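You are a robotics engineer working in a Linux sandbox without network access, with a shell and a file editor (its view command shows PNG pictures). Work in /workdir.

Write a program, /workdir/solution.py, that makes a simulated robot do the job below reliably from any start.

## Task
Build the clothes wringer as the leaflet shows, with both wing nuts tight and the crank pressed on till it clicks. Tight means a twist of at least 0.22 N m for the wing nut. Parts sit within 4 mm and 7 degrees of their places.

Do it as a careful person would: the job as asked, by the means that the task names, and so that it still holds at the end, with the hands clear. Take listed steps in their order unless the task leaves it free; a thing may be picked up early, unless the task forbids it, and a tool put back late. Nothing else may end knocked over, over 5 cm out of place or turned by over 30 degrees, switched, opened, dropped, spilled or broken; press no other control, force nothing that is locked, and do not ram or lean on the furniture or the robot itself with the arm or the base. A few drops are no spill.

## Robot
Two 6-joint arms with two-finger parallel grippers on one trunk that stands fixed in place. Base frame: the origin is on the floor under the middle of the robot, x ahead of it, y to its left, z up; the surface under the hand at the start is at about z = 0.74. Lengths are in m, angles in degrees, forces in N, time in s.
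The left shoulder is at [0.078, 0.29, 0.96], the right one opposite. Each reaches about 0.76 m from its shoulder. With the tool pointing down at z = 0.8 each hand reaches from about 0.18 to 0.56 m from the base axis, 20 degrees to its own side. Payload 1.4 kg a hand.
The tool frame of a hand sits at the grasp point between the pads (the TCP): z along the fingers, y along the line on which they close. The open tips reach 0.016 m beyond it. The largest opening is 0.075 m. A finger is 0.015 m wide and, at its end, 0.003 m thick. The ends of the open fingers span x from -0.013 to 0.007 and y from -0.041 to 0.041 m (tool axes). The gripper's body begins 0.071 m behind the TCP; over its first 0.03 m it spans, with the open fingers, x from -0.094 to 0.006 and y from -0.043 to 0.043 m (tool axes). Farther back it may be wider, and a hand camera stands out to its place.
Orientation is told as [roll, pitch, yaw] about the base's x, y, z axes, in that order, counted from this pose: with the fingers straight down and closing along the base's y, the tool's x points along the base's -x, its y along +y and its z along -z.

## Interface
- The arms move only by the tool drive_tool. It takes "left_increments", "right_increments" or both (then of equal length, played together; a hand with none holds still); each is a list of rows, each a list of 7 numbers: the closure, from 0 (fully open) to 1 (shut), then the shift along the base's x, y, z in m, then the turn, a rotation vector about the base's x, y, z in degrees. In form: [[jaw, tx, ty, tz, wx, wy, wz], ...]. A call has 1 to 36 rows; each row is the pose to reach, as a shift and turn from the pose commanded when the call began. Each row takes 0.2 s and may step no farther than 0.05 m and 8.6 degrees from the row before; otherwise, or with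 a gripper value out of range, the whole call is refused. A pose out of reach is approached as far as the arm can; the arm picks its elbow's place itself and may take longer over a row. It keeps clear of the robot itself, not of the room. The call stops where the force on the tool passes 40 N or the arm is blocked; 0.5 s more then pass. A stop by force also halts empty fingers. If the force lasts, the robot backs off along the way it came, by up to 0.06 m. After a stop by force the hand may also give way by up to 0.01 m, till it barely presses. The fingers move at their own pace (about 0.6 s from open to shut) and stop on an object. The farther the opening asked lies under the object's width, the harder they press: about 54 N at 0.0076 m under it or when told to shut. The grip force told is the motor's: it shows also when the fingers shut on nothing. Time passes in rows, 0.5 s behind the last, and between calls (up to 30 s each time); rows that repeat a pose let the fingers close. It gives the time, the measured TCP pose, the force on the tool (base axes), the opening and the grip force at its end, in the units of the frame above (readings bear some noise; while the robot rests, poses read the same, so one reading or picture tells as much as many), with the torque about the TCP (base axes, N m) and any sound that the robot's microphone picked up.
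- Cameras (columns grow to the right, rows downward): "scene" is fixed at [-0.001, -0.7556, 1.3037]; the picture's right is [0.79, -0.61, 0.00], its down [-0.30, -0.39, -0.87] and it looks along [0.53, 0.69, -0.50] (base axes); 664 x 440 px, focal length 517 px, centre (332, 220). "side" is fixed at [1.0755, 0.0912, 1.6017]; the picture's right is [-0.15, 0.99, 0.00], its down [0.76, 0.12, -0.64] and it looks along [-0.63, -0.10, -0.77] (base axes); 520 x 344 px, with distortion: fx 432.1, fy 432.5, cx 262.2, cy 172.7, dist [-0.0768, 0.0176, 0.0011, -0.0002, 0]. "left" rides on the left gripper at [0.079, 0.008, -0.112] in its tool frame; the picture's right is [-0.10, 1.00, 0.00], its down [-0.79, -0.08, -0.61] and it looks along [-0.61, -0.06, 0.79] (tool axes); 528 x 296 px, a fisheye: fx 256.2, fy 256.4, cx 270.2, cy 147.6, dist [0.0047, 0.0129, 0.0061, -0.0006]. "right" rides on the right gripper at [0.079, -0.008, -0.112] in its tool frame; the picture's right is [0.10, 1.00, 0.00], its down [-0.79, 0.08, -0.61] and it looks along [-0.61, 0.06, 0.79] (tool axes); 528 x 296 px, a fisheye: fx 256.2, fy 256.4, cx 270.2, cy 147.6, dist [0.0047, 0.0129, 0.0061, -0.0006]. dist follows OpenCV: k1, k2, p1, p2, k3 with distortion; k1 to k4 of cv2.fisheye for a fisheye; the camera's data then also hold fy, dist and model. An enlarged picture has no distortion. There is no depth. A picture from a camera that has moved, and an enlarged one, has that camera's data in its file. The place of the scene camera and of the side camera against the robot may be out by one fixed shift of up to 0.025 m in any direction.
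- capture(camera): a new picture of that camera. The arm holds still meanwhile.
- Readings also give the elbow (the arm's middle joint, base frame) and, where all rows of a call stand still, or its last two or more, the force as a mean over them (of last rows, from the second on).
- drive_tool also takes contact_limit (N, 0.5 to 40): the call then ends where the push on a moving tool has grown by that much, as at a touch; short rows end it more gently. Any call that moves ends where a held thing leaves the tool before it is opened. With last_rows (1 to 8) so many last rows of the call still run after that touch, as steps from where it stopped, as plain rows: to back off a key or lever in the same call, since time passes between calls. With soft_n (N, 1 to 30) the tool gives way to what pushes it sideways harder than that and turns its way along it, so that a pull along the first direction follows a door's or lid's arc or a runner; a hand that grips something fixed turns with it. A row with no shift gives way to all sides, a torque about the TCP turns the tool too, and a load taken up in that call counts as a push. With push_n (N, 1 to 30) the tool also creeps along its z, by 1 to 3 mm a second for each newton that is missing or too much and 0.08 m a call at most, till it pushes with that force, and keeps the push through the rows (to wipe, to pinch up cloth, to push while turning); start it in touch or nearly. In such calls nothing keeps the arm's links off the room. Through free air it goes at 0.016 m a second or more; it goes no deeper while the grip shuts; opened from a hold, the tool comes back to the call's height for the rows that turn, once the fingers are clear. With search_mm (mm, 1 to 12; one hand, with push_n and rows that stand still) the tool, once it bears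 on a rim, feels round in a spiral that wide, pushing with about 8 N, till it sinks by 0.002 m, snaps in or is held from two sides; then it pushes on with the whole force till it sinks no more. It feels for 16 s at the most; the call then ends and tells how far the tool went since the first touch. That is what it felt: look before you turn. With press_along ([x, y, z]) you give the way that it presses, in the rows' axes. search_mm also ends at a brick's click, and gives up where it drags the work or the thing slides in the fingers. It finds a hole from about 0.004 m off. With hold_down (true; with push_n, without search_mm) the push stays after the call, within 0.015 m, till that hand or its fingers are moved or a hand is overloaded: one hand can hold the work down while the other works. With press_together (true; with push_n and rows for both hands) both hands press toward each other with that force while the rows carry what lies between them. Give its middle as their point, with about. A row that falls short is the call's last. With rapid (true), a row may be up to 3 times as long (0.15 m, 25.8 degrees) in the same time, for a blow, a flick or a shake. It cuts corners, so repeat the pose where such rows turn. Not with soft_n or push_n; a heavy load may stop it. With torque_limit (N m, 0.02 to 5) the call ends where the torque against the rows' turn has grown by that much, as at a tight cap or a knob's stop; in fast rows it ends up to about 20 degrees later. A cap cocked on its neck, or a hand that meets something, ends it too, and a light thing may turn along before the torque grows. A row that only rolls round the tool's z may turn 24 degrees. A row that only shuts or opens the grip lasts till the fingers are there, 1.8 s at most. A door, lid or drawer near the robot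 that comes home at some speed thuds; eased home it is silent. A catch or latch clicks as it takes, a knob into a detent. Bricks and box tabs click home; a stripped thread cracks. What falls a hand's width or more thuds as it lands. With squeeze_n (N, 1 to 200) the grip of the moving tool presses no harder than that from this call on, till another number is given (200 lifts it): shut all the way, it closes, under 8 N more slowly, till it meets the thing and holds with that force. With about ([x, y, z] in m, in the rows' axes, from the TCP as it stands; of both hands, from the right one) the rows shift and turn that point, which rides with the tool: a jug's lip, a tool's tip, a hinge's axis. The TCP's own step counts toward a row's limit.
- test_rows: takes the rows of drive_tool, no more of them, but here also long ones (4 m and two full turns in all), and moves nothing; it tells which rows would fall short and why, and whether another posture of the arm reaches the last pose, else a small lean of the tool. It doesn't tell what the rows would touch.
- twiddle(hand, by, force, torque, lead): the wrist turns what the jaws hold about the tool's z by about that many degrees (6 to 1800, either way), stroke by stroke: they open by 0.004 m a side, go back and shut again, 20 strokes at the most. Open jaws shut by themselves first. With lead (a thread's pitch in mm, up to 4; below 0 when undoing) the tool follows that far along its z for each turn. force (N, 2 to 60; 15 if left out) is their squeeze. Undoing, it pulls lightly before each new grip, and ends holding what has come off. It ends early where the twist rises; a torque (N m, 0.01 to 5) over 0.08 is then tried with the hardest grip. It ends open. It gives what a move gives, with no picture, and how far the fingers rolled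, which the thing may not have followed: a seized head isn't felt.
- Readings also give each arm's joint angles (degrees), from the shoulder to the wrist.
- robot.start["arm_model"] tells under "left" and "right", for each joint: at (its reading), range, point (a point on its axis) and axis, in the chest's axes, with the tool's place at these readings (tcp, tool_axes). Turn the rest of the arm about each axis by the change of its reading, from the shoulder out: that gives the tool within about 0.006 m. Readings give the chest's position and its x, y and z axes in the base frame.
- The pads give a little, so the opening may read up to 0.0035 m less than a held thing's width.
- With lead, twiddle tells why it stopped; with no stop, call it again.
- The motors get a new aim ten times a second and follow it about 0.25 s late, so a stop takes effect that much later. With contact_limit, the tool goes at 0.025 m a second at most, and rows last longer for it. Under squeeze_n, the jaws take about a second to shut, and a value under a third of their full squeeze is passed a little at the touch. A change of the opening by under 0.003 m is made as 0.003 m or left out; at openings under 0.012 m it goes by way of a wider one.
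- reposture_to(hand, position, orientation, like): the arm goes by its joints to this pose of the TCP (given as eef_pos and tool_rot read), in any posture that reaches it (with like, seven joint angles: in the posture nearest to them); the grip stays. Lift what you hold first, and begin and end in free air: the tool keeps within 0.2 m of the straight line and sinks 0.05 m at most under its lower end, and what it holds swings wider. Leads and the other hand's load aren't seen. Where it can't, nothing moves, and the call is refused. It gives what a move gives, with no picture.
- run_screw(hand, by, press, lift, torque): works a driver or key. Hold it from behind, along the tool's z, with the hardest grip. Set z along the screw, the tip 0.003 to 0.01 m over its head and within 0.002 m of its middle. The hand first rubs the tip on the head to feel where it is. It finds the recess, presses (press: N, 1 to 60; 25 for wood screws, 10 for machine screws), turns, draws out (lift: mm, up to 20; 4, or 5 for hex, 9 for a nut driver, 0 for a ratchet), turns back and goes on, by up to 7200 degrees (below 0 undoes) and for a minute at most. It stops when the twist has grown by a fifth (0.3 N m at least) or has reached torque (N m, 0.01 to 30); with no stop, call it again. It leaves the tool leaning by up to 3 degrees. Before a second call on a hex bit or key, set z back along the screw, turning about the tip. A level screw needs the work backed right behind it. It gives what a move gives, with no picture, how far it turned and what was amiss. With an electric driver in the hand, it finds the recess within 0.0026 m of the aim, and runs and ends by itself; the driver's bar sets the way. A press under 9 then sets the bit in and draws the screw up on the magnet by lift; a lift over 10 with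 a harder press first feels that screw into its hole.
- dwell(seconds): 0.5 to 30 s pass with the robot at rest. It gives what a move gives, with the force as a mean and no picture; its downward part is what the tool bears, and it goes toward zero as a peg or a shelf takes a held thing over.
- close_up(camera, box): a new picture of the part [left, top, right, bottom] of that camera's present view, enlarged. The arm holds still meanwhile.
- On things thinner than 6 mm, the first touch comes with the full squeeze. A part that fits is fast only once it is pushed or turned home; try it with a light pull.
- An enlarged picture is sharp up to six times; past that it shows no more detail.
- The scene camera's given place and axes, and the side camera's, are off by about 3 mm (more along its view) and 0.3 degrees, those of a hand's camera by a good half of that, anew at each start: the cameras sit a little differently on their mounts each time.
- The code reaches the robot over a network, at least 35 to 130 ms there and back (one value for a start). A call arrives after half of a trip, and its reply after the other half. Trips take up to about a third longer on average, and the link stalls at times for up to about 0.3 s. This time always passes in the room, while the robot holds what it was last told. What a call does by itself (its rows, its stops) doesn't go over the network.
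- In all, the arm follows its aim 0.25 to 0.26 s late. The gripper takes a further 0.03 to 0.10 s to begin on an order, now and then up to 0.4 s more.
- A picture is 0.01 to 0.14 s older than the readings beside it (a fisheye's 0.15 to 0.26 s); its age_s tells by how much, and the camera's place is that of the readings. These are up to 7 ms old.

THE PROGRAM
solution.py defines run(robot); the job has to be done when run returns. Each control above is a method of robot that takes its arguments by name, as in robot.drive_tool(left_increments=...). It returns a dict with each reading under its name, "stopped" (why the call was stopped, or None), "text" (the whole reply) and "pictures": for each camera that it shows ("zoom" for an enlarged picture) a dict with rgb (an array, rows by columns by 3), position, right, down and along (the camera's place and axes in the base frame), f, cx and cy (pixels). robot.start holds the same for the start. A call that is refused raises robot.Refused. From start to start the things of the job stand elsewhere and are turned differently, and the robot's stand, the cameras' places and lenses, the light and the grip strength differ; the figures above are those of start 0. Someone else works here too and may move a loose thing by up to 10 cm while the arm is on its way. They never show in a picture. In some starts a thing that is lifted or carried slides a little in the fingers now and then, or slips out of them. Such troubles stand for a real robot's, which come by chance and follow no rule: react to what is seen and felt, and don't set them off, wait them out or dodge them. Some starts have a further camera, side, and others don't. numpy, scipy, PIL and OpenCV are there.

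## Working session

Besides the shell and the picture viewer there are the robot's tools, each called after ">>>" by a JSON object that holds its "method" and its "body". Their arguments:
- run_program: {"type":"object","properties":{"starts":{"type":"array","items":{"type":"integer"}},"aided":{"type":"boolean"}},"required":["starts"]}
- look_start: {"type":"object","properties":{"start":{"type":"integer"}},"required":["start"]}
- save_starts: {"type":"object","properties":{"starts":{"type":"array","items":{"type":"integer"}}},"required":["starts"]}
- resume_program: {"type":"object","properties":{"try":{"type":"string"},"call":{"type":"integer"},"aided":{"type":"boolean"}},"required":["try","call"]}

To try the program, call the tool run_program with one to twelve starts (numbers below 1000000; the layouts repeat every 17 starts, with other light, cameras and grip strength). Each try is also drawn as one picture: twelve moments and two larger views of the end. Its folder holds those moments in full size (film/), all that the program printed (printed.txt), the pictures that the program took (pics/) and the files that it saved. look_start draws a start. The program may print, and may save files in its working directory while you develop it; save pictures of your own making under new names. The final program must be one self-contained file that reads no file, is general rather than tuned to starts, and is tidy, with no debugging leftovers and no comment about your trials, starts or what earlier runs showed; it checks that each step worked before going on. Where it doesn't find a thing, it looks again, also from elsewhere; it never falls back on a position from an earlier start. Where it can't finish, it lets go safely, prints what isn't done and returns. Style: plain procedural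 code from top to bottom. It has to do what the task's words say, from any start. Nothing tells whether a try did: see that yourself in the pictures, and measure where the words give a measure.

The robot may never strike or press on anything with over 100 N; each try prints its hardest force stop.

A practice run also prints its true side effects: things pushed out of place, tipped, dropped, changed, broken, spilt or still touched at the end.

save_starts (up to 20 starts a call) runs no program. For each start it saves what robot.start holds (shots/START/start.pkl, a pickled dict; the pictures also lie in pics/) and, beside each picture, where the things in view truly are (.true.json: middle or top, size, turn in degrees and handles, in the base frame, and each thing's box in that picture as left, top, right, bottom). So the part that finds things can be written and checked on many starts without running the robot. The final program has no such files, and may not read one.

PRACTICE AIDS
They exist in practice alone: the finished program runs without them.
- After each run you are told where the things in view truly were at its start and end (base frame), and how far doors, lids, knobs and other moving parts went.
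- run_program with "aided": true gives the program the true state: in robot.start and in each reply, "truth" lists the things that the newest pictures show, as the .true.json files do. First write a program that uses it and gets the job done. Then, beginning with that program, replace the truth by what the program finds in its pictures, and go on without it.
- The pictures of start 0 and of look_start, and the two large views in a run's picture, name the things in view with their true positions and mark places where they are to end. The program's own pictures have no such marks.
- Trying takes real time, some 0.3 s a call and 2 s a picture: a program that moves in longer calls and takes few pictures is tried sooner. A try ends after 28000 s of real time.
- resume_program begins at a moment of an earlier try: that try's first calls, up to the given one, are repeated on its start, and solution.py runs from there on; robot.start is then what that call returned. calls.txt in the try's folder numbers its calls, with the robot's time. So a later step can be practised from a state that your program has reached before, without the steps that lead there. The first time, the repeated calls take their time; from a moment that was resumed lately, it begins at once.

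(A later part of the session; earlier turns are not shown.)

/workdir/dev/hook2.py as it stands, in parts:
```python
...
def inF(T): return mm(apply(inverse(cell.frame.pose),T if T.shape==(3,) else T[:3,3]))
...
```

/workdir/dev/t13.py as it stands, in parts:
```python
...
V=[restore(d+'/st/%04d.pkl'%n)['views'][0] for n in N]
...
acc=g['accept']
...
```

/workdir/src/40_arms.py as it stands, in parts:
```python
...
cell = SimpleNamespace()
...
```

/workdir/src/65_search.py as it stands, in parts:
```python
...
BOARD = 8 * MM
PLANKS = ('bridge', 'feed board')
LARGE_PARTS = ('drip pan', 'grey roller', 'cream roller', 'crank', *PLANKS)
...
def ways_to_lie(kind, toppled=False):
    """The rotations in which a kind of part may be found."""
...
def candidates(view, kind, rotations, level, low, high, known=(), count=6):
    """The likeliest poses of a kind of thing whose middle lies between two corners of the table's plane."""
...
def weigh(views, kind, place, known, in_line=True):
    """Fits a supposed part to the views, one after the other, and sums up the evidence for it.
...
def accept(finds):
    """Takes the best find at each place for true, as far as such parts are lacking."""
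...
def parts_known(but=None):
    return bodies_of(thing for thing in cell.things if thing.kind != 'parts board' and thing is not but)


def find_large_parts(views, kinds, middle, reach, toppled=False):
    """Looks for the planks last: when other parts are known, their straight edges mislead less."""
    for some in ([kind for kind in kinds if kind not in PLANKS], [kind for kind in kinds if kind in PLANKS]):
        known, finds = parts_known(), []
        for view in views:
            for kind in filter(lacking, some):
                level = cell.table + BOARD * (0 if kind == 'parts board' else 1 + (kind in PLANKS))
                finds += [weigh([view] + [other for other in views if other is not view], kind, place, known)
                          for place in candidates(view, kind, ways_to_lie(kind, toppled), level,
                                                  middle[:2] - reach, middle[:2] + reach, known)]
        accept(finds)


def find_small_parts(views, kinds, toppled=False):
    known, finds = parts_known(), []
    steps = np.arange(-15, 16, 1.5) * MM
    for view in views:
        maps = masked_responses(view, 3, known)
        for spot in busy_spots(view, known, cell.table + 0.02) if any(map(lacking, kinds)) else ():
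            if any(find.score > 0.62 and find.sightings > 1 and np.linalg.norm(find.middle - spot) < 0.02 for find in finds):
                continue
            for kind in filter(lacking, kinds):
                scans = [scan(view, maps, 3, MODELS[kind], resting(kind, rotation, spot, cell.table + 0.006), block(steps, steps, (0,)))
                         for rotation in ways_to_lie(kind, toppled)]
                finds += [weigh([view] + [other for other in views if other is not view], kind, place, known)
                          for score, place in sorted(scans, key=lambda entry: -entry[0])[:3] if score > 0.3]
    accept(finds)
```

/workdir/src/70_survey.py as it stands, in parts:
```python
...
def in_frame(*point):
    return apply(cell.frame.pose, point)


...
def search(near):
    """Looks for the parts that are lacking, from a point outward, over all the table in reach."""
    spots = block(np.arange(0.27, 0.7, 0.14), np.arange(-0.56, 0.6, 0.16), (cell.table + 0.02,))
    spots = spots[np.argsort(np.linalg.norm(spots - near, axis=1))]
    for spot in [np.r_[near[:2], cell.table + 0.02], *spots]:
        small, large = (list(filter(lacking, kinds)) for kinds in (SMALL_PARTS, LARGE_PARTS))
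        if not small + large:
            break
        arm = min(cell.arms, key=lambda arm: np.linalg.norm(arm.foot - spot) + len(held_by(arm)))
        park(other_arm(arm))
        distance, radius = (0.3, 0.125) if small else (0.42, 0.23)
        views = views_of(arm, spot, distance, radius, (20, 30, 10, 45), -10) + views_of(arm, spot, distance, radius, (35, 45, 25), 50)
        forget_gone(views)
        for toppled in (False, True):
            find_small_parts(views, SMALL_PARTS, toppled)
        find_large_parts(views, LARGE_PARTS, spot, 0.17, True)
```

```bash
cd /workdir && cat src/75_grips.py src/80_seats.py
```

```text
# ---------------------------------------------------------------- choosing grips
# A grip is the tool's pose in the part's frame. Grips and the postures that they ask for are given
# costs, which grow as reach, room or hold get scarce and are infinite where these are lacking.

PAD_SPOT, TIP_SPOT = np.array([(-1, 0, 7), (1.5, 0, 11.5)]) * MM
PAD = np.array([(x, 0, z) for z in np.arange(15, -10, -2) for x in np.arange(5.5, 0.9 * (z - 16), -2)]) * MM
SLACK = 3 * MM


def pinches(kind):
    """The ways to pinch a part, in mm: the closing axis, the width, the points between the pads and a cost."""
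    spokes = [rot(Y, angle) @ X for angle in range(0, 180, 15)]
    if 'bearing' in kind:
        height = {'bottom bearing': 20, 'tall bearing': 45, 'pinned bearing': 18}[kind]
        levels = [level for level in (3, 8, 14, 22, 31, 37, 42) if level <= height] + [height - 2] * (height < 25)
        return [(Y, 27, block((-11, -4, 4, 11), (0,), levels), 0), (X, 37.8, block((0,), (-11.6, 11.6), levels[::2]), 2)]
    if 'roller' in kind:
        return [(spoke, 44, block((0,), (-25, 0, 25), (0,)) + out * np.cross(spoke, Y), 0) for spoke in spokes for out in (-4, 4)]
    if kind == 'spring':
        return [(rot(X, 90) @ spoke, 16.6, block((0,), (0,), (4, 10, 20.6, 26.6)), 0) for spoke in spokes]
    if kind in PLANKS:
        width, thickness = (56, 12) if kind == 'bridge' else (46, 10)
        inward, middle = width / 2 - 13, (thickness / 2,)
        return [(X, width, block((0,), (-132, -120, -90, -60, -30, 0, 30, 60, 90, 120, 132), (thickness - 3,)), 0),
                (Z, thickness, block((-inward, inward), (-80, -40, 0, 40, 80), middle), 0),
                (Z, thickness, block((-17, -13, 13, 17), (-131, -125, 125, 131), middle), 0)]
    if kind == 'wing nut':
        return [(X, 35.5, block((0,), (0,), (13, 16)), 0), (Y, 4, block((-13.5, 13.5), (0,), (15, 18)), 0.5),
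                (Y, 15.6, block((0,), (0,), (6, 9)), 0.5)]
    if kind == 'crank':
        return ([(spoke, 22.2, block((0,), (-28, -40), (-55.5,)), 0) for spoke in spokes[::2]]
                + [(spoke, 21, block((0,), (4, 9), (0,)), 0) for spoke in spokes[::2]]
                + [(Y, 5.6, block((0,), (-2.8,), (-22, -30)), 0), (X, 21, block((0,), (-2.8,), (-18, -30)), 0)])
    return [(X, 0.8, block((-49.6, 49.6), (-40, -20, 0, 20, 40), (13,)), 0)]


@cache
def grips_of(kind):
    """All grips on a kind of part, with their widths and costs."""
    model = MODELS[kind]
    solid = make_model([corners / MM for corners in model.pieces], 9)
    rows = []
    for axis, width, points, cost in pinches(kind):
        first = unit(np.cross(axis, Y if abs(axis[1]) < 0.5 and kind != 'spring' else Z))
        rotations = [rot(axis, angle) @ np.column_stack([np.cross(side * axis, first), side * axis, first])
                     for side in (1, -1) for angle in range(0, 360, 10)]
        spots = [PAD_SPOT] + (kind in ('wing nut', 'spring')) * [TIP_SPOT]
        poses = np.array([pose(point * MM - rotation @ spot, rotation) for spot in spots for point in points for rotation in rotations])
        touch = np.minimum(*(distances(solid, apply(poses, PAD + side * (width / 2 - 0.4) * MM * Y), MM) < 0.3 * MM
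                             for side in (1, -1)))
        area = 4 * touch.sum(1) + 1e-9
        middle = apply(inverse(poses), model.centre[None])[:, 0] - 4 * touch @ PAD / area[:, None]
        costs = cost + 50 / area + (np.linalg.norm(middle, axis=1) / (0.035 if 'roller' in kind else 0.08)) ** 2
        free = clearance(gripper(width * MM + 2 * SLACK), poses, [(solid, np.eye(4))], SLACK) > SLACK - MM
        rows += [(place, width * MM, cost) for place, cost, good in zip(poses, costs, free & (area > 25)) if good]
    return SimpleNamespace(**dict(zip(('poses', 'widths', 'costs'), map(np.array, zip(*rows)))))


def some_of(grips, index):
    return SimpleNamespace(poses=grips.poses[index], widths=grips.widths[index], costs=grips.costs[index])


def grip_on(thing):
    """The present grip on a held part, as a set of one."""
    return SimpleNamespace(poses=inverse(thing.pose)[None], widths=np.array([thing.width]), costs=np.zeros(1))


def symmetries(kind):
    """The motions that leave a part the same as far as its use goes."""
    if kind in ('crank', 'grey roller'):
        ends = [np.eye(4)]
    else:
        ends = [np.eye(4), turn(X if kind == 'spring' else Z, 180)]
    if 'roller' in kind or kind == 'spring':
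        spins = [turn(Z if kind == 'spring' else Y, angle) for angle in range(0, 360, 15)]
    else:
        spins = [np.eye(4), turn(X, 180)] if kind == 'tall bearing' else [np.eye(4)]
    middle = pose(MODELS[kind].centre * Z * (kind != 'crank'))
    return np.array([middle @ end @ spin @ inverse(middle) for end in ends for spin in spins])


def reach_costs(arm, tools, ways=()):
    """What it costs the arm to reach the tool poses, and these shifted by each of the ways."""
    readings = rough_readings(arm, tools)
    room = np.min([leeway(joints_for(arm, readings + way)) for way in [0, *map(as_shift, ways)]], axis=0)
    return np.where(room > 2, 8 / (room.clip(2) + 1), np.inf)


def as_shift(ways):
    """Shifts in a form that can be added to poses."""
    ways = np.asarray(ways)
    shifts = np.zeros(ways.shape[:-1] + (4, 4))
    shifts[..., :3, 3] = ways
    return shifts


def room_costs(tools, widths, obstacles, floor):
    """What the gripper's nearness to the obstacles and the floor costs, with its jaws a little wider than the widths."""
    _, some, back = np.unique(np.column_stack([np.round(tools.reshape(-1, 16), 4) + 0.0, widths]), axis=0,
                              return_index=True, return_inverse=True)
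    tools, widths, room = tools[some], widths[some], np.zeros(len(some))
    for width in np.unique(widths):
        index = np.flatnonzero(widths == width)
        parts = gripper(width + 2 * SLACK)
        room[index] = np.minimum(2 * (height_of(parts[:2], tools[index]) - floor) + MM,
                                 (height_of(parts[2:], tools[index]) - cell.table - BOARD) / 2)
        for movers, share in ((parts[:2], 1), (parts[2:], 0.5)):
            index = index[room[index] > 0]
            room[index] = np.minimum(room[index], share * clearance(movers, tools[index], obstacles, 8 * MM / share))
    return np.where(room > 0, 6 * MM / (room.clip(0) + MM), np.inf)[back.ravel()]


def costs_at(arm, grips, places, obstacles, floor, ways=(), extra=0.0):
    """The costs of the grips (rows) on a part at each of the places (columns).

    Without ways, the hand comes along its own axis and leaves upward.
    """
    tools = (places[None] @ grips.poses[:, None]).reshape(-1, 4, 4)
    costs = reach_costs(arm, tools, ways or (-0.045 * tools[:, :3, 2], 0.04 * Z)) + (extra + np.zeros((len(grips.poses), len(places)))).ravel()
    index = np.flatnonzero(costs < np.inf)
    costs[index] += room_costs(tools[index], np.repeat(grips.widths, len(places))[index], obstacles, floor)
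    return costs.reshape(len(grips.poses), len(places))


def obstacles_for(thing):
    return bodies_of(other for other in cell.things if other is not thing and other.holder not in cell.arms) + cell.fixtures


def floor_under(model, place):
    return np.clip(apply(place, model.corners)[:, 2].min(), cell.table, cell.table + BOARD)


def pick_costs(arm, thing, grips):
    place = place_of(thing)
    return grips.costs + costs_at(arm, grips, place[None], obstacles_for(thing), floor_under(thing.model, place))[:, 0]


def seat_costs(arm, thing, grips, seat):
    """For each grip, the least cost of bringing the part to its seat, and the pose in which to let go of it."""
    options = [(cell.frame.pose @ place @ symmetry, cost, height) for place, cost, height in seat.releases
               for symmetry in symmetries(thing.kind)]
    costs = np.full((len(grips.poses), len(options)), np.inf)
    way = cell.frame.pose[:3, :3] @ seat.way
    for height in sorted({height for _, _, height in options}):
        columns = [number for number, option in enumerate(options) if option[2] == height]
        extra = np.array([options[number][1] for number in columns])
        rows = np.flatnonzero(costs.min(1) > extra.min() + 2)
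        costs[np.ix_(rows, columns)] = costs_at(
            arm, some_of(grips, rows), np.array([options[number][0] for number in columns]), obstacles_for(thing),
            cell.table, [-way * (seat.mouth + 0.015 - height)], extra)
    return costs.min(1), [options[number] for number in costs.argmin(1)]


def likely(costs, count):
    """The indices of up to so many of the cheaper entries, varied but with the very cheapest."""
    order = np.argsort(costs)
    order = order[costs[order] < min(costs.min() + 3, 1e3)]
    return order[np.unique((np.linspace(0, 1, count) ** 1.5 * (len(order) - 1)).astype(int))] if len(order) else order


def stages(thing):
    """The poses in which a small part can be set down on the parts board, where it has most room."""
    boards = [other for other in cell.things if other.kind == 'parts board']
    if thing.kind not in SMALL_PARTS or not boards:
        return np.zeros((0, 4, 4))
    spots = apply(boards[0].pose, block((-0.033, -0.015, 0.005, 0.03), np.arange(-0.135, 0.14, 0.015), (BOARD,)))
    room = np.min([distances(model, apply(inverse(place), spots + 0.01 * Z), 0.09) for model, place in parts_known(but=thing)], axis=0)
    rests = turned([UPRIGHT] + (thing.kind == 'wing nut') * [rot(X, 90)], 0, 360, 30)
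    places = []
    while room.max() > 0.028 and len(places) < 4 * len(rests):
        spot = spots[room.argmax()]
        places += [resting(thing.kind, rest, spot, cell.table + BOARD) for rest in rests]
        room[np.linalg.norm(spots - spot, axis=1) < 0.05] = 0
    return np.array(places).reshape(-1, 4, 4)


def meeting_places(thing):
    """The poses in free air in which a part can go from one hand to the other."""
    rolls = range(0, 360, 45) if thing.kind == 'crank' or thing.kind in SMALL_PARTS else (0, 45, -45)
    places = np.array([pose(point, rotation) @ pose(-thing.model.centre)
                       for point in block((0.3, 0.38), (-0.1, 0, 0.1), (cell.table + 0.15, cell.table + 0.27))
                       for rotation in turned([rot(Y, roll) for roll in rolls], 0, 360, 30)])
    return places[clearance([(thing.model, np.eye(4))], places, obstacles_for(thing), 0.04) > 0.035]


def onward_costs(thing, seat):
    """For each arm, what each grip on the part costs from when it is taken until the part is in its seat."""
    grips = grips_of(thing.kind)
    return {arm.name: grips.costs + seat_costs(arm, thing, grips, seat)[0] for arm in cell.arms}


def ways_by_stage(arm, thing, grips, onward):
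    """For each grip, the least cost of setting the part down and taking it anew, and where to do so."""
    places, obstacles, floor = stages(thing), obstacles_for(thing), cell.table + BOARD
    after = np.full(len(places), np.inf)
    for taker in cell.arms if len(places) else ():
        index = likely(onward[taker.name], 150)
        costs = costs_at(taker, some_of(grips_of(thing.kind), index), places, obstacles, floor)
        after = np.vstack([after, costs + onward[taker.name][index, None]]).min(0)
    if not (after < np.inf).any():
        return np.full(len(grips.poses), np.inf), None
    costs = costs_at(arm, grips, places, obstacles, floor, extra=after + 2.5)
    return costs.min(1), places[costs.argmin(1)]


def ways_by_hand(arm, thing, grips, onward):
    """For each grip, the least cost of passing the part to the other hand, where to do so and that hand's grip."""
    taker, places, obstacles = other_arm(arm), meeting_places(thing), obstacles_for(thing)
    index = likely(onward[taker.name], 60)
    if not len(index):
        return np.full(len(grips.poses), np.inf), None, None
    takes = some_of(grips_of(thing.kind), index)
    given = costs_at(arm, grips, places, obstacles, cell.table + 0.02, extra=5 * (places[:, 2, 3] - cell.table))
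    taken = costs_at(taker, takes, places, obstacles, cell.table + 0.02) + onward[taker.name][index, None]
    costs, choices = [], []
    for grip, width, give in zip(grips.poses, grips.widths, given):
        room = clearance(gripper(takes.widths.max() + 0.016), takes.poses, [(model, grip @ offset) for model, offset in gripper(width + 0.012)], 0.03)
        total = give + taken + np.where(room > 4 * MM, 0.03 / room.clip(MM), np.inf)[:, None]
        costs.append(total.min() + (1 if thing.kind in LARGE_PARTS else 5))
        choices.append(np.unravel_index(total.argmin(), total.shape))
    return np.array(costs), places[[k for _, k in choices]], [some_of(takes, [j]) for j, _ in choices]


def choose_pick(things, seat):
    """The part, the arm and the grip with which the seat is filled at the least cost."""
    options = []
    for thing in things:
        grips, onward = grips_of(thing.kind), onward_costs(thing, seat)
        for arm in cell.arms:
            picks = pick_costs(arm, thing, grips) + thing.shunned[arm.name]
            total = picks + onward[arm.name] - grips.costs
            index = likely(picks, 150)
            if len(index) and total.min() > picks.min() + 6:
                total[index] = np.minimum(total[index], picks[index] + ways_by_stage(arm, thing, some_of(grips, index), onward)[0])
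            index = likely(picks, 30)
            if len(index) and total.min() > picks.min() + (5 if thing.kind in LARGE_PARTS else 14):
                total[index] = np.minimum(total[index], picks[index] + ways_by_hand(arm, thing, some_of(grips, index), onward)[0])
            total = np.minimum(total, picks + 100)
            options.append((total.min(), thing, arm, total.argmin()))
    cost, thing, arm, index = min(options, key=lambda option: option[0])
    if cost == np.inf:
        raise RuntimeError(f'no grip on the {seat.kind} is in reach')
    thing.shunned[arm.name] += 1.5 * (np.linalg.norm(grips.poses[:, :3, 2] - grips.poses[index, :3, 2], axis=1) < 0.3)
    return thing, arm, some_of(grips, [index])


# ---------------------------------------------------------------- where the parts belong, in the frame's axes

def make_seat(kind, point, mouth, heights, cost=0.0, rotation=UPRIGHT, way=-Z, sites=((0, 0, 0),), aim=(1.2, 0.5)):
    """A part's place, given in mm. Coming along the way, the part meets its guides at the mouth's distance from there.

    It may be let go at the heights, each mm of which has a cost. The sites are the points of the part that
    have to be brought within the aim, across and along the rollers.
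    """
    place = pose(np.array(point) * MM, rotation)
    releases = [(shifted(place, -height * MM * way), cost * height, height * MM) for height in heights]
    return SimpleNamespace(kind=kind, place=place, mouth=mouth * MM, way=way, releases=releases,
                           sites=np.array(sites) * MM, aim=np.array(aim) * MM, part=None)


def pan_seat():
    seat = make_seat('drip pan', (0, 0, 10), 4, (1,), sites=((-50, 0, 0),), aim=(1.5, 1.5))
    edge = pose((-50 * MM, 0, 11 * MM))
    seat.releases += [(edge @ turn(Y, -lean) @ inverse(edge) @ seat.releases[0][0], lean / 15, MM) for lean in (10, 20, 30)]
    return seat


def leaflet_seats():
    """The seats in the order of the leaflet's steps."""
    ends = (126, -126)
    holes = [(0, y, 0) for y in ends]
    return [
        pan_seat(),
        *(make_seat('bottom bearing', (0, y, 67), 117, range(20, 100, 10), 0.05) for y in ends),
        make_seat('grey roller', (0, 0, 86.3), 110, (1, 6, 12), 0.15, sites=holes, aim=(3, 1.5)),
        *(make_seat('tall bearing', (0, y, 87), 97, range(1, 72, 10), 0.05) for y in ends),
        make_seat('cream roller', (0, 0, 131.3), 65, (1, 6, 12, 18), 0.15, sites=holes, aim=(3, 1.5)),
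        *(make_seat('pinned bearing', (0, y, 132), 52, (14, 20, 26, 32, 38), 0.05) for y in ends),
        *(make_seat('spring', (0, y, 150), 14, (2, 5, 8, 10), 0.2, aim=(1, 1)) for y in ends),
        make_seat('bridge', (0, 0, 184), 22, (1, 5, 9), 0.2, sites=((-20.7, 126, 0), (20.7, -126, 0)), aim=(0.7, 0.7)),
        *(make_seat('wing nut', (-20.7 * np.sign(y), y, 196), 10, (9,), aim=(0.6, 0.6)) for y in ends),
        *(make_seat('feed board', (x, 0, 96), 15, (1, 4, 7, 9), 0.2, sites=holes, aim=(1, 1)) for x in (56.5, -56.5)),
        make_seat('crank', (0, -171, 86.3), 18, (0,), way=Y, sites=((0, 18, 0),), aim=(0.7, 0.7)),
    ]
```

```bash
cd /workdir && cat src/85_handling.py src/90_fitting.py dev/build.py dev/hook.py dev/hook2.py dev/x4.py dev/ov.py dev/t13.py
```

```text
# ---------------------------------------------------------------- taking and passing on

def middle_of(thing):
    return apply(place_of(thing), thing.model.centre)


def lose(thing, why):
    """Gives up on a part's pose, to look for the part anew."""
    cell.last_seen = middle_of(thing)
    forget(thing)
    raise RuntimeError(f'the {thing.kind} {why}')


def look_at_grip(arm, thing):
    """Looks at the part where the fingers are, or are going. Tells whether it is there."""
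    ahead = apply(true_pose(arm), 0.02 * Z)
    if thing.kind in SMALL_PARTS:
        return observe(snap(arm, middle_of(thing), 0.05), thing)
    return observe(snap(arm, ahead, 0.08 if thing.kind == 'crank' else 0.2), thing)


def widest_slack(arm, thing, grip):
    """How far the jaws can stand off the part at a grip without touching anything."""
    tool = (place_of(thing) @ grip.poses[0])[None]
    for slack in (9 * MM, 7 * MM, 5 * MM):
        width = min(OPENING, grip.widths[0] + 2 * slack)
        if clearance(gripper(width), tool, surroundings(arm))[0] > 2.5 * MM:
            return slack
    return SLACK + 0.5 * MM


def take(arm, thing, grip):
    """Brings the open hand to a grip on a part, looking at the part on the way, and shuts it."""
    def tool(back):
        return place_of(thing) @ grip.poses[0] @ pose(-back * Z)

    width = grip.widths[0]
    set_jaws(arm, width + 2 * widest_slack(arm, thing, grip))
    reachable = [back for back in (0.075, 0.06, 0.045) if reach_costs(arm, tool(back)[None])[0] < np.inf]
    travel(arm, tool(max(reachable, default=0.045)))
    if thing.holder in cell.arms:
        take_up(thing, 1.5 * MM, 1)
    else:
        take_up(thing, 4 * MM, 3 if thing.kind in SMALL_PARTS else (0.5, 0.5, 1.5))
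    if not look_at_grip(arm, thing):
        lose(thing, 'is not where it was')
    glide(arm, tool(0.028), pace=0.012)
    if not look_at_grip(arm, thing):
        lose(thing, 'has gone from where it was')
    glide(arm, tool(0), pace=0.007)
    if gap(true_pose(arm), tool(0))[0] > 1.5 * MM:
        glide(arm, tool(0), pace=0.007)
    shift, spin = difference(inverse(tool(0)) @ true_pose(arm), np.eye(4))
    set_jaws(arm, 0)
    if not width - 4.5 * MM < arm.width < width + 3 * MM:
        let_go(arm, width)
        lose(thing, 'was missed by the fingers')
    thing.holder, thing.width = arm, width
    thing.pose = inverse(grip.poses[0] @ pose(shift * (1, 0, 1), rot(spin * Y)))


def let_go(arm, width, slack=SLACK + MM):
    """Opens the jaws a little and draws the hand back."""
    set_jaws(arm, width + 2 * slack)
    tool = true_pose(arm)
    for way in (-tool[:3, 2], unit(Z - tool[:3, 2]), Z):
        if reach_costs(arm, shifted(tool, 0.035 * way)[None])[0] < np.inf:
            return glide(arm, shifted(tool, 0.035 * way), pace=0.012)


def check_hold(arm, thing):
    """Makes sure that the part is in the hand, and measures how it sits there."""
    if thing.width > 3 * MM and arm.width < max(thing.width - 5 * MM, 0.6 * MM):
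        lose(thing, 'has slipped out of the fingers')
    cell.subject = thing
    set_doubt(SUBJECT_ERRORS, spread_of((1.5 * MM, 0.5 * MM, 1.5 * MM), (1, 3, 1), thing.pose[:3, :3].T))
    if not look_at_grip(arm, thing):
        lose(thing, 'is not seen in the hand')


def pick_up(arm, thing, grip):
    park(other_arm(arm))
    take(arm, thing, grip)
    glide(arm, shifted(true_pose(arm), 0.04 * Z), pace=0.012)
    check_hold(arm, thing)


def set_down(arm, thing, place):
    park(other_arm(arm))
    tool = place @ inverse(thing.pose)
    travel(arm, shifted(tool, 0.02 * Z))
    check_hold(arm, thing)
    glide(arm, shifted(place @ inverse(thing.pose), 0.5 * MM * Z), pace=0.005)
    thing.pose, thing.holder = place, None
    let_go(arm, thing.width, widest_slack(arm, thing, SimpleNamespace(poses=[inverse(place) @ tool], widths=[thing.width])))


def pass_on(arm, thing, place, grip):
    taker, width = other_arm(arm), thing.width
    park(taker)
    travel(arm, place @ inverse(thing.pose))
    check_hold(arm, thing)
    take(taker, thing, grip)
    let_go(arm, width, 6 * MM)
    park(arm)
    check_hold(taker, thing)


def carry_on(thing, seat):
    """Takes a held part one step nearer to its seat: into it, to the other hand, or down for a better grip."""
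    arm, grip = thing.holder, grip_on(thing)
    (direct,), (release,) = seat_costs(arm, thing, grip, seat)
    if direct > 6:
        onward = onward_costs(thing, seat)
        (staged,), stage = ways_by_stage(arm, thing, grip, onward)
        (passed,), meeting, takes = ways_by_hand(arm, thing, grip, onward)
        if passed < min(direct - 2, staged):
            return pass_on(arm, thing, meeting[0], takes[0])
        if staged < direct - 2:
            return set_down(arm, thing, stage[0])
    if direct == np.inf:
        raise RuntimeError(f'the {thing.kind} is held in a way that leads nowhere')
    return insert(arm, thing, seat, inverse(cell.frame.pose) @ release[0], release[2])


# ---------------------------------------------------------------- fitting parts into their seats

def site_points(seat, level):
    """The seat's sites with the part at that distance from its place."""
    return apply(cell.frame.pose, apply(seat.place, seat.sites) - level * seat.way)


def post_watcher(arm, point):
    """Brings the other hand's camera to see a point from the side, for what the arm's own camera can't tell."""
    watcher = other_arm(arm)
    own = unit(apply(true_pose(arm), arm.mount[:3, 3]) - point)
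    sides = directions((55, 70, 40), range(0, 360, 15))
    sides.sort(key=lambda side: round(2 * abs(side @ own)))
    wanted = point + block((-0.016, 0.016), (-0.013, 0.013), (0.002, 0.012))
    return any(look_from(watcher, point, distance, sides, wanted) for distance in (0.24, 0.3))


def measure(arm, thing, seat, level, watched):
    """Looks at the frame and the part at the seat's sites. Tells whether the part was seen."""
    points = site_points(seat, level)
    seen = False
    for camera, point, radius in [(arm, points.mean(0), 0.055 + np.ptp(points[:, 1]))] + [(other_arm(arm), point, 0.06) for point in watched]:
        view = snap(camera, point, radius)
        observe(view, cell.frame, least=25)
        seen |= observe(view, thing)
    return seen


def offsets(thing, seat, wanted):
    """How far the part's sites lie from where a pose wants them, in the frame's axes."""
    symmetry = inverse(wanted) @ shifted(cell.frame.pose @ seat.place, 0 * Z)
    sites = apply(pose(rotation=symmetry[:3, :3]), seat.sites)
    return (apply(place_of(thing), sites) - apply(wanted, sites)) @ cell.frame.pose[:3, :3]


def insert(arm, thing, seat, release, height):
    """Lines the held part up before its seat, eases it in as far as the release and lets go."""
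    def part_at(level):
        return cell.frame.pose @ shifted(release, (height - level) * seat.way)

    def tool_at_level(level):
        return part_at(level) @ inverse(thing.pose)

    def level_now():
        return height - offsets(thing, seat, part_at(height)).mean(0) @ seat.way

    park(other_arm(arm))
    hover = seat.mouth + 4 * MM
    way = cell.frame.pose[:3, :3] @ seat.way
    travel(arm, tool_at_level(hover + 0.014))
    check_hold(arm, thing)
    points = site_points(seat, hover)
    point = min(points, key=lambda point: np.linalg.norm(point - other_arm(arm).foot))
    watched = [point] * post_watcher(arm, point)
    measure(arm, thing, seat, hover + 0.014, watched)
    for _ in range(6):
        settle(arm, tool_at_level(hover), way)
        measure(arm, thing, seat, hover, watched)
        misses = offsets(thing, seat, part_at(hover))
        if (np.abs(np.delete(misses, np.abs(seat.way).argmax(), axis=1)) < seat.aim).all():
            break
    entered = max(height, seat.mouth - 0.01)
    drive(arm, [shifted(arm.command, (level_now() - entered) * way)] * 3, 0.002)
    if level_now() > entered + 4 * MM:
        drive(arm, [arm.command] * 3, push_n=6, search_mm=4, press_along=way.tolist())
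        arm.command = arm.reading
    measure(arm, thing, seat, entered, watched)
    glide(arm, tool_at_level(height), pace=0.006)
    thing.pose, thing.holder = shifted(release, height * seat.way), cell.frame
    seat.part = thing
    let_go(arm, thing.width)
    take_up(thing, 2 * MM, 2)
    measure(arm, thing, seat, 0, watched)


def fill(seat):
    while seat.part is None:
        held = [thing for arm in cell.arms for thing in held_by(arm)]
        if held:
            carry_on(held[0], seat)
        else:
            thing, arm, grip = choose_pick([thing for thing in held_by(None) if thing.kind == seat.kind], seat)
            pick_up(arm, thing, grip)
import sys,glob
# usage: build.py final | [experiment.py] [resume-checkpoint]
src=''.join(open(f).read() for f in sorted(glob.glob('/workdir/src/*.py')))
args=sys.argv[1:]
if args!=['final']:
    src+=open('/workdir/dev/hook.py').read()+open('/workdir/dev/hook2.py').read()
    ck=[a for a in args if ':' in a];R=None
    if ck:
        run,n=ck[0].split(':');R=glob.glob('/workdir/runs/%s*/st/ck%04d.pkl'%(run,int(n)))[0];print(R)
    src+=f'RESUME={R!r}\n'
    for a in args:
        if a.endswith('.py'): src+=open('/workdir/dev/'+a).read()
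compile(src,'solution.py','exec');open('/workdir/solution.py','w').write(src)


# ================= DEV HOOK (not part of the final program)
import sys, os, pickle, time, io, json, traceback
np.set_printoptions(suppress=True, precision=2, linewidth=200)
DEV = SimpleNamespace(calls=0, t=0.0, n=0, pending=None, truth={}, t0=time.time(), quiet=False)
_NAMED = {id(m): k for k, m in {**MODELS, 'FRAME': FRAME, 'HAND': HAND, 'CAMERA': CAMERA, 'STAND': STAND, 'WRIST': WRIST, 'FOREARM': FOREARM, 'LEAFLET': LEAFLET, 'F1': FINGERS[1], 'F-1': FINGERS[-1]}.items()}
_BYNAME = {**MODELS, 'FRAME': FRAME, 'HAND': HAND, 'CAMERA': CAMERA, 'STAND': STAND, 'WRIST': WRIST, 'FOREARM': FOREARM, 'LEAFLET': LEAFLET, 'F1': FINGERS[1], 'F-1': FINGERS[-1]}
class _P(pickle.Pickler):
    def persistent_id(self, o):
        if isinstance(o, Proxy): return 'robot'
        if isinstance(o, np.ndarray) and o.ndim == 3 and o.dtype == np.float32: return 'none'
        if isinstance(o, np.ndarray) and o.shape == (296, 528, 3): return 'lens'
        return _NAMED.get(id(o))
class _U(pickle.Unpickler):
    def persistent_load(self, k): return np.zeros((296, 528, 3), np.uint8) if k == 'lens' else _BYNAME.get(k)
def dump(o, f):
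    with open(f, 'wb') as h: _P(h).dump(o)
def undump(f): return _U(open(f, 'rb')).load()
def restore(f):
    d = undump(f); vars(cell).clear(); vars(cell).update(d['cell'])
    for v in d.get('views', []):
        v.tones = cv2.GaussianBlur(np.log(v.rgb.astype(np.float32) + 25), (0, 0), 0.7); v.responses = {}
    return d
def log(*a): print(f'[{DEV.calls} {DEV.t:.0f}s]', *a)
def mm(v): return np.round(np.asarray(v) * 1e3, 1)
def rel(a, b):
    s, w = difference(a, b); return f'{mm(s)} {np.round(w, 1)}'
class Proxy:
    def __init__(s, r): s.r = r; s.start = r.start; s.Refused = r.Refused
    def __getattr__(s, name):
        def f(**k):
            r = getattr(s.r, name)(**k); DEV.calls += 1; DEV.t = r.get('time_s', DEV.t); DEV.reply = r
            if r.get('truth'): DEV.truth = r['truth']
            if r.get('stopped'): log('STOPPED', r['stopped'])
            for key in r:
                if 'sound' in key or 'heard' in key: log('SOUND', r[key])
            return r
        return f
def draw(view, bodies, text=''):
    im = view.rgb[:, :, ::-1].copy()
    for k, (m, p) in enumerate(bodies):
        i = visible_edges(view, m, p, [b for j, b in enumerate(bodies) if j != k], most=700)
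        for u, v in project(view, apply(p, m.points[i])): cv2.circle(im, (int(u * 16), int(v * 16)), 10, ((0, 255, 255), (255, 0, 255), (255, 255, 0), (0, 255, 0))[k % 4], -1, cv2.LINE_AA, 4)
    cv2.putText(im, text, (3, im.shape[0] - 6), 0, .5, (0, 0, 255), 1)
    return im
def flush_view():
    if DEV.pending is not None:
        n, view = DEV.pending; DEV.pending = None
        cv2.imwrite(f'ov/{n:04d}.jpg', draw(view, bodies_of(cell.things), f'{n} {view.arm.name}'), [1, 88])
def _wrap(name, before=None, after=None):
    if name not in globals(): return
    f = globals()[name]
    def g(*a, **k):
        if before: before(*a, **k)
        r = f(*a, **k)
        if after: after(r, *a, **k)
        return r
    globals()[name] = g
def _snapped(view, *a, **k):
    DEV.pending = (DEV.calls, view); dump(dict(cell=vars(cell), views=[view]), f'st/{DEV.calls:04d}.pkl')
def _fitted(fit, view, thing, *a, **k):
    if not DEV.quiet: log(' fit', view.arm.name[0], thing.kind, f'{fit.score:.2f} n{fit.count:.0f}', rel(fit.motion @ pose(fit.pivot), pose(fit.pivot)))
def checkpoint(tag):
    flush_view(); dump(dict(cell=vars(cell), calls=DEV.calls), f'st/ck{DEV.calls:04d}.pkl'); log('== CK', tag, f'wall {time.time() - DEV.t0:.0f} cpu {time.process_time():.0f}')
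def hooks():
    _wrap('snap', lambda *a, **k: flush_view(), _snapped)
    _wrap('drive', lambda *a, **k: flush_view())
    _wrap('fit_in', None, _fitted)
    _wrap('settle', None, lambda r, arm, target, *a, **k: log(' settle', arm.name[0], rel(true_pose(arm), target)))
    if 'more_hooks' in globals(): more_hooks()
_run = globals().get('run')
def run(robot):
    sys.stdout = open('out.txt', 'w', buffering=1); os.makedirs('ov', exist_ok=True); os.makedirs('st', exist_ok=True)
    hooks(); robot = Proxy(robot)
    try:
        if RESUME:
            d = restore(RESUME); cell.robot = robot; DEV.calls = d['calls']
        globals().get('experiment', _run)(robot)
    except Exception:
        traceback.print_exc(file=sys.stdout)
    flush_view(); log('END', f'wall {time.time() - DEV.t0:.0f} cpu {time.process_time():.0f}')
def say(T):
    z=T[:3,2];return f'tilt{np.degrees(np.arccos(-z[2])):.0f} yaw{np.degrees(np.arctan2(z[1],z[0])):.0f}'
def inF(T): return mm(apply(inverse(cell.frame.pose),T if T.shape==(3,) else T[:3,3]))
def more_hooks():
    _wrap('take',lambda arm,thing,grip:log('TAKE',arm.name[0],thing.kind,inF(middle_of(thing)),f'w{grip.widths[0]*1e3:.0f}',say(place_of(thing)@grip.poses[0]),mm(apply(grip.poses[0],PAD_SPOT))),
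          lambda r,arm,thing,grip:log(' took',f'{arm.width*1e3:.1f}',rel(inverse(thing.pose),grip.poses[0])))
    _wrap('set_down',lambda arm,thing,place:log('SETDOWN',inF(place),say(place@inverse(thing.pose))))
    _wrap('pass_on',lambda arm,thing,place,grip:log('PASS',mm(place[:3,3]),difference(place,np.eye(4))[1],say(place@inverse(thing.pose))))
    _wrap('insert',lambda arm,thing,seat,release,height:log('INSERT',arm.name[0],thing.kind,mm(seat.place[:3,3]),f'h{height*1e3:.0f}',say(cell.frame.pose@release@inverse(thing.pose))),
          lambda r,arm,thing,seat,*a:log(' ended at',mm(thing.pose[:3,3]),difference(thing.pose,np.eye(4))[1]))
    _wrap('measure',None,lambda r,arm,thing,seat,level,*a:log(' measured',r,f'level {level*1e3:.0f}',inF(place_of(thing)),difference(place_of(thing),cell.frame.pose)[1],'F',arm.force))
    _wrap('survey',None,lambda r:(log('survey lacks',[k for k in SMALL_PARTS+LARGE_PARTS+('parts board',) if lacking(k)]),checkpoint('survey')))
    _wrap('fill',None,lambda r,seat:checkpoint(seat.kind))
def experiment(robot):
    if not RESUME:
        set_up(robot);find_frame();cell.seats=leaflet_seats();survey()
    for seat in cell.seats[:UPTO]: fill(seat)
UPTO=3
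# ov.py RUN ncols scale n n1-n2 ... (prefix r: raw picture; f: film) -> v/s.png
import sys;sys.path.insert(0,'/workdir/dev')
from tools import *
d=rundir(sys.argv[1] if sys.argv[1]!='last' else '');nc=int(sys.argv[2]);sc=float(sys.argv[3]);ims=[];G=None
have=sorted(int(os.path.basename(f)[:4]) for f in glob.glob(d+'/ov/*.jpg'))
for a in sys.argv[4:]:
    if a[0]=='f': ims.append(cv2.imread(sorted(glob.glob(d+'/film/*'))[int(a[1:])]));continue
    raw=a[0]=='r';a=a.lstrip('r');lo,hi=(map(int,a.split('-')) if '-' in a else (int(a),int(a)))
    for n in have:
        if lo<=n<=hi:
            if raw:
                G=G or everything();im=G['undump'](d+'/st/%04d.pkl'%n)['views'][0].rgb[:,:,::-1].copy();cv2.putText(im,str(n),(3,14),0,.5,(0,0,255),1)
            else: im=cv2.imread(d+'/ov/%04d.jpg'%n)
            ims.append(im)
tile([cv2.resize(i,None,fx=sc,fy=sc,interpolation=cv2.INTER_AREA if sc<1 else cv2.INTER_CUBIC) for i in ims],nc)
import sys;sys.path.insert(0,'/workdir/dev')
from tools import *
g=everything();globals().update(g)
d=rundir(sys.argv[1]);N=sorted(int(os.path.basename(f)[:4]) for f in glob.glob(d+'/st/0*.pkl'))[6:14]
V=[restore(d+'/st/%04d.pkl'%n)['views'][0] for n in N]
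for v in V: v.arm=[a for a in cell.arms if a.name==v.arm.name][0];update_view(v)
acc=g['accept']
def show(F):
    print([(x.kind[:5],round(x.evidence),round(float(x.score),2),x.sightings,inF(x.middle).round().tolist()) for x in sorted(F,key=lambda x:-x.evidence) if x.evidence>0][:12]);acc(F)
g['accept']=show
before=[V[k] for k in(2,3,6,7)]
find_large_parts(before, ['parts board'], in_frame(-0.165, 0, 0), 0.06)
for k,side in((0,1),(4,-1)): find_large_parts(V[k:k+2],LARGE_PARTS,in_frame(-.07,.32*side,0),.17)
if len(sys.argv)>2: find_small_parts(before,SMALL_PARTS)
print([k for k in SMALL_PARTS+LARGE_PARTS if lacking(k)])
tile([cv2.resize(draw(v,bodies_of(cell.things[1:])),None,fx=.75,fy=.75,interpolation=cv2.INTER_AREA) for v in V],4)
```

```bash
cd /workdir && cat dev/tools.py && time python3 dev/t13.py 011 && ls start0/pics v | head -50
```

```text
import sys,os,json,glob,pickle,time
def load(*names):
    g={}
    for n in names: exec(compile(open(glob.glob(f'/workdir/src/{n}*.py')[0]).read(),n,'exec'),g)
    return g
import numpy as np,cv2
def pic(run,n):
    f=glob.glob('/workdir/runs/%03d_*/pics/%03d_*.png'%(run,n))[0]
    d=json.load(open(f[:-3]+'json'));d['rgb']=cv2.imread(f)[:,:,::-1].copy();return d
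def overlay(G,view,bodies,scale=1.5,screens=(),cols=((0,255,255),(255,0,255),(0,0,255),(255,255,0)),text=''):
    im=cv2.resize(view.rgb[:,:,::-1],None,fx=scale,fy=scale,interpolation=cv2.INTER_CUBIC)
    for k,(m,p) in enumerate(bodies):
        i=G['visible_edges'](view,m,p,list(screens)+[b for j,b in enumerate(bodies) if j!=k],most=3000)
        px=(G['project'](view,G['apply'](p,m.points[i]))+.5)*scale-.5
        for u,v in px: cv2.circle(im,(int(u*16),int(v*16)),12,cols[k%len(cols)],-1,cv2.LINE_AA,4)
    cv2.putText(im,text,(3,14),0,.5,(0,255,0),1)
    return im
def tile(ims,n,out='/workdir/v/s.png'):
    H=max(i.shape[0] for i in ims);W=max(i.shape[1] for i in ims)
    ims=[cv2.copyMakeBorder(i,0,H-i.shape[0],0,W-i.shape[1],0) for i in ims]
    while len(ims)%n: ims.append(np.zeros_like(ims[0]))
    cv2.imwrite(out,np.vstack([np.hstack(ims[i:i+n]) for i in range(0,len(ims),n)]))
def truth(s):
    T={}
    for f in glob.glob(f'/workdir/shots/{s}/pics/*.true.json'):
        for t in json.load(open(f))['things']: T[(t['name'],tuple(t['centre']))]=t
    return list(T.values())
def everything():
    g={}
    for f in sorted(glob.glob('/workdir/src/*.py'))+['/workdir/dev/hook.py','/workdir/dev/hook2.py']: exec(compile(open(f).read(),f,'exec'),g)
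    return g
def rundir(r): return sorted(glob.glob('/workdir/runs/%s*'%r))[-1]
[('parts', 261, 0.78, 4, [-168.0, -0.0, 3.0]), ('parts', 255, 0.78, 4, [-167.0, 1.0, 2.0]), ('parts', 255, 0.78, 4, [-167.0, 1.0, 2.0]), ('parts', 230, 0.75, 4, [-168.0, -0.0, 3.0]), ('parts', 221, 0.75, 4, [-168.0, -1.0, 3.0]), ('parts', 195, 0.69, 4, [-167.0, 2.0, 2.0]), ('parts', 163, 0.63, 4, [-167.0, 42.0, 2.0]), ('parts', 158, 0.64, 4, [-167.0, 40.0, 3.0]), ('parts', 37, 0.58, 2, [-17.0, 22.0, 5.0]), ('parts', 3, 0.46, 1, [-48.0, -24.0, 3.0]), ('parts', 0, 0.0, 0, [-41.0, -21.0, 3.0])]
[]
[('grey ', 78, 0.71, 2, [-61.0, 218.0, 26.0]), ('grey ', 78, 0.71, 2, [-59.0, 218.0, 30.0]), ('drip ', 75, 0.62, 2, [-128.0, 360.0, 12.0]), ('drip ', 74, 0.62, 2, [-128.0, 360.0, 12.0]), ('drip ', 72, 0.62, 2, [-100.0, 376.0, 6.0]), ('cream', 68, 0.7, 2, [-46.0, 218.0, 25.0]), ('cream', 68, 0.7, 2, [-46.0, 218.0, 25.0]), ('cream', 68, 0.7, 2, [-57.0, 298.0, 30.0]), ('cream', 67, 0.7, 2, [-62.0, 299.0, 27.0]), ('cream', 67, 0.7, 2, [-62.0, 299.0, 27.0]), ('cream', 67, 0.7, 2, [-58.0, 298.0, 31.0]), ('drip ', 66, 0.61, 2, [-98.0, 369.0, 15.0])]
[('feed ', 149, 0.77, 2, [-62.0, 376.0, 23.0]), ('feed ', 9, 0.64, 2, [-136.0, 378.0, 17.0])]
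[]
[('bridg', 237, 0.81, 2, [-21.0, -363.0, 22.0]), ('bridg', 236, 0.81, 2, [-21.0, -363.0, 22.0]), ('feed ', 202, 0.89, 2, [-61.0, -431.0, 24.0]), ('feed ', 201, 0.89, 2, [-61.0, -431.0, 24.0]), ('feed ', 201, 0.89, 2, [-63.0, -432.0, 22.0]), ('feed ', 116, 0.9, 2, [-63.0, -432.0, 21.0]), ('feed ', 61, 0.79, 2, [-121.0, -431.0, 23.0]), ('feed ', 34, 0.79, 2, [-128.0, -432.0, 21.0]), ('feed ', 34, 0.8, 2, [-129.0, -432.0, 22.0])]
['bottom bearing', 'tall bearing', 'pinned bearing', 'spring', 'wing nut', 'feed board']
start0/pics:
000_left.json
000_left.png
000_right.json
000_right.png
000_scene.json
000_scene.png
000_side.json
000_side.png

v:
a.png
left_a.png
left_b.png
right_a.png
right_b.png
s.png
scene_a.png
scene_b.png
side_a.png
side_b.png
real	0m15.361s
user	0m15.817s
sys	0m0.080s
```

View /workdir/v/s.png

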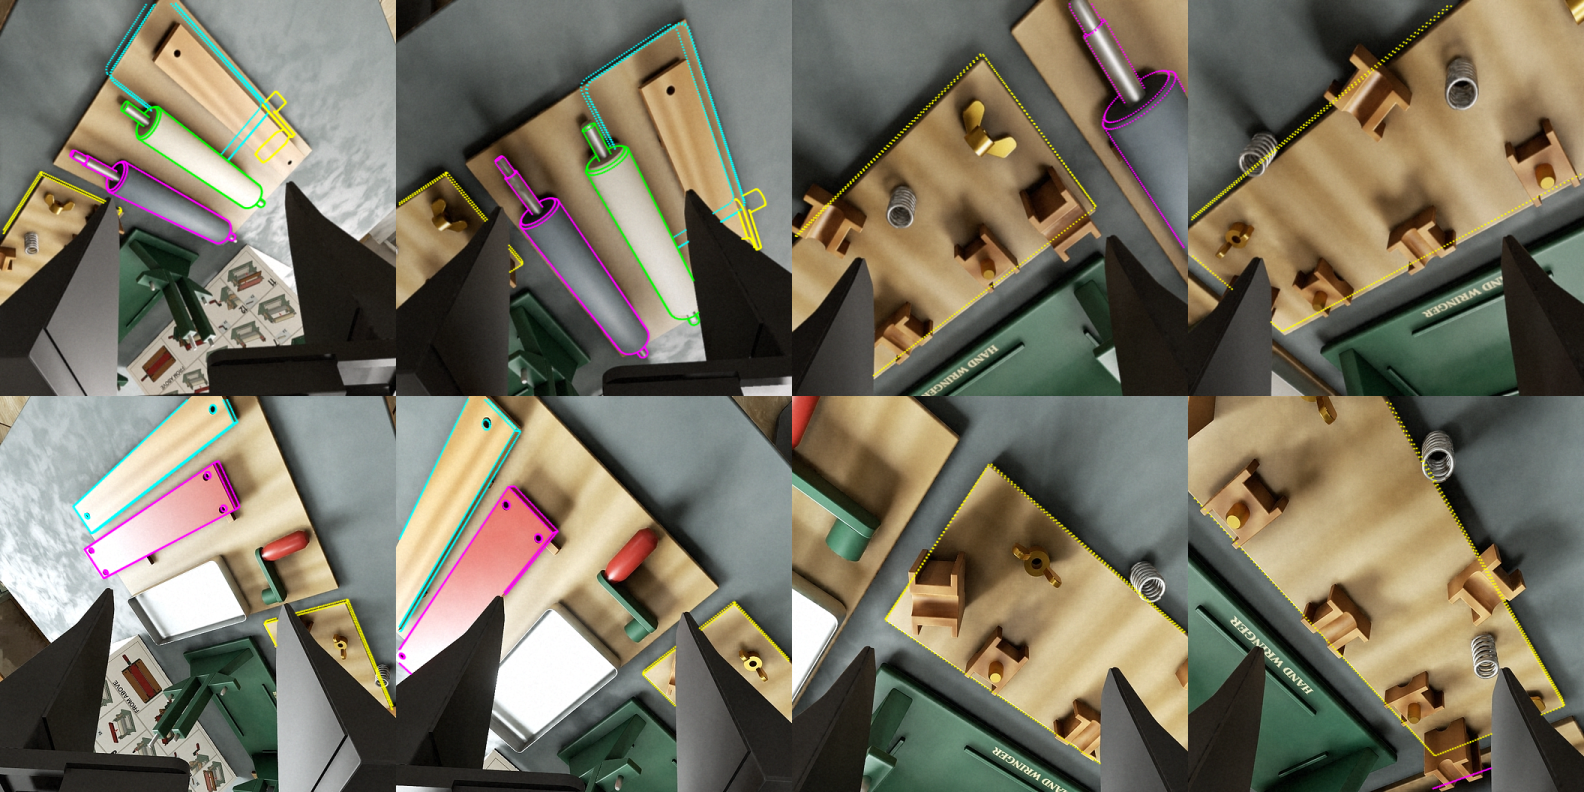

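View /workdir/start0/pics/000_scene.png

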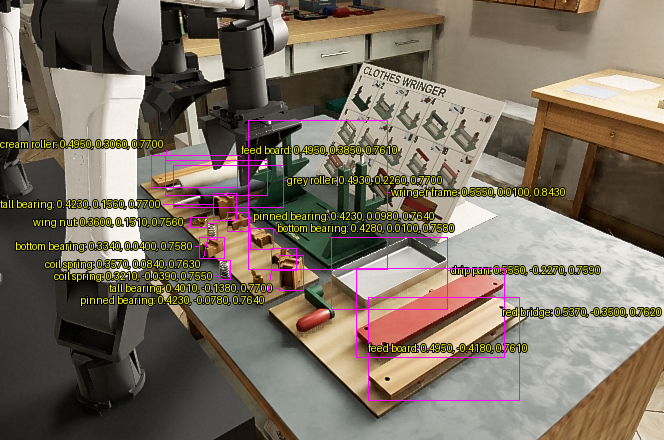

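```bash
cd /workdir && python3 - <<'E'
import re
p='src/65_search.py';s=open(p).read()
a=s.index('def find_large_parts');b=s.index('def find_small_parts')
s=s[:a]+'''def find_large_parts(areas, kinds, reach, toppled=False):
    """Looks within reach of the middles of some areas, a list of (middle, views).

    The planks come last: when other parts are known, their straight edges mislead less.
    """
    for some in ([kind for kind in kinds if kind not in PLANKS], [kind for kind in kinds if kind in PLANKS]):
        known, finds = parts_known(), []
        for kind in filter(lacking, some):
            level = cell.table + BOARD * (0 if kind == 'parts board' else 1 + (kind in PLANKS))
            for middle, views in areas:
                finds += [weigh([view] + [other for other in views if other is not view], kind, place, known)
                          for view in views for place in candidates(view, kind, ways_to_lie(kind, toppled), level,
                                                                    middle[:2] - reach, middle[:2] + reach, known)]
        accept(finds)


'''+s[b:]
open(p,'w').write(s)
p='src/70_survey.py';s=open(p).read()
s=s.replace('''    find_large_parts(before, ['parts board'], in_frame(-0.165, 0, 0), 0.06)
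    for arm, views in zip(cell.arms, beside):
        find_large_parts(views, LARGE_PARTS, in_frame(-0.07, 0.32 * arm.side, 0), 0.17)
''','''    find_large_parts([(in_frame(-0.165, 0, 0), before)], ['parts board'], 0.06)
    find_large_parts([(in_frame(-0.07, 0.32 * arm.side, 0), views) for arm, views in zip(cell.arms, beside)], LARGE_PARTS, 0.17)
''').replace("find_large_parts(views, LARGE_PARTS, spot, 0.17, True)","find_large_parts([(spot, views)], LARGE_PARTS, 0.17, True)")
open(p,'w').write(s)
p='dev/t13.py';s=open(p).read()
s=s.replace("find_large_parts(before, ['parts board'], in_frame(-0.165, 0, 0), 0.06)","find_large_parts([(in_frame(-0.165, 0, 0),before)], ['parts board'], 0.06)")
s=s.replace("for k,side in((0,1),(4,-1)): find_large_parts(V[k:k+2],LARGE_PARTS,in_frame(-.07,.32*side,0),.17)","find_large_parts([(in_frame(-.07,.32*side,0),V[k:k+2]) for k,side in((0,1),(4,-1))],LARGE_PARTS,.17)")
s=s.replace("print([(x.kind[:5],round(x.evidence),round(float(x.score),2),x.sightings,inF(x.middle).round().tolist()) for x in sorted(F,key=lambda x:-x.evidence) if x.evidence>0][:12]);acc(F)",
"""L=[]
    for x in sorted(F,key=lambda x:-x.evidence):
        if x.evidence>6 and not any(y.kind==x.kind and np.linalg.norm(x.middle-y.middle)<.02 for y in L): L.append(x)
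    print(' | '.join(f"{x.kind[:5]} {x.evidence:.0f} {x.score:.2f} {x.sightings} {inF(x.middle).round().astype(int).tolist()}" for x in L[:14]));acc(F)""")
open(p,'w').write(s)
E
for r in 011 010_start2 010_start6 010_start7 010_start8 010_start9 010_start15; do echo == $r; python3 dev/t13.py $r; done
```

```text
== 011
parts 261 0.78 4 [-168, 0, 3] | parts 163 0.63 4 [-167, 42, 2] | parts 37 0.58 2 [-17, 22, 5]

drip  168 0.87 2 [-4, -239, 17] | grey  78 0.71 2 [-61, 218, 26] | drip  75 0.62 2 [-128, 360, 12] | drip  72 0.62 2 [-100, 376, 6] | cream 68 0.70 2 [-46, 218, 25] | cream 68 0.70 2 [-57, 298, 30] | grey  65 0.68 2 [-48, 299, 27] | grey  64 0.65 2 [-70, 298, 29] | drip  61 0.58 2 [-64, -338, 23] | grey  60 0.66 2 [-37, 219, 33] | drip  59 0.54 2 [-131, 271, 23] | grey  54 0.71 2 [-116, -425, 33] | cream 54 0.70 2 [-98, -429, 34] | grey  52 0.70 2 [-84, -429, 34]
bridg 237 0.81 2 [-19, -363, 23] | feed  202 0.89 2 [-61, -431, 24] | feed  149 0.77 2 [-62, 376, 23] | feed  61 0.79 2 [-121, -431, 23] | bridg 18 0.00 0 [-133, -429, 21] | feed  11 0.63 2 [-144, 377, 26]
['bottom bearing', 'tall bearing', 'pinned bearing', 'spring', 'wing nut']
== 010_start2
== 010_start6
== 010_start7
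== 010_start8
== 010_start9
== 010_start15Traceback (most recent call last):
  File "/workdir/dev/t13.py", line 14, in <module>
    before=[V[k] for k in(2,3,6,7)]
            ~^^^
IndexError: list index out of range
Traceback (most recent call last):
  File "/workdir/dev/t13.py", line 14, in <module>
    before=[V[k] for k in(2,3,6,7)]
            ~^^^
IndexError: list index out of range
Traceback (most recent call last):
  File "/workdir/dev/t13.py", line 14, in <module>
    before=[V[k] for k in(2,3,6,7)]
            ~^^^
IndexError: list index out of range
Traceback (most recent call last):
  File "/workdir/dev/t13.py", line 14, in <module>
    before=[V[k] for k in(2,3,6,7)]
            ~^^^
IndexError: list index out of range
Traceback (most recent call last):
  File "/workdir/dev/t13.py", line 14, in <module>
    before=[V[k] for k in(2,3,6,7)]
            ~^^^
IndexError: list index out of range
Traceback (most recent call last):
  File "/workdir/dev/t13.py", line 14, in <module>
    before=[V[k] for k in(2,3,6,7)]
            ~^^^
IndexError: list index out of range
```

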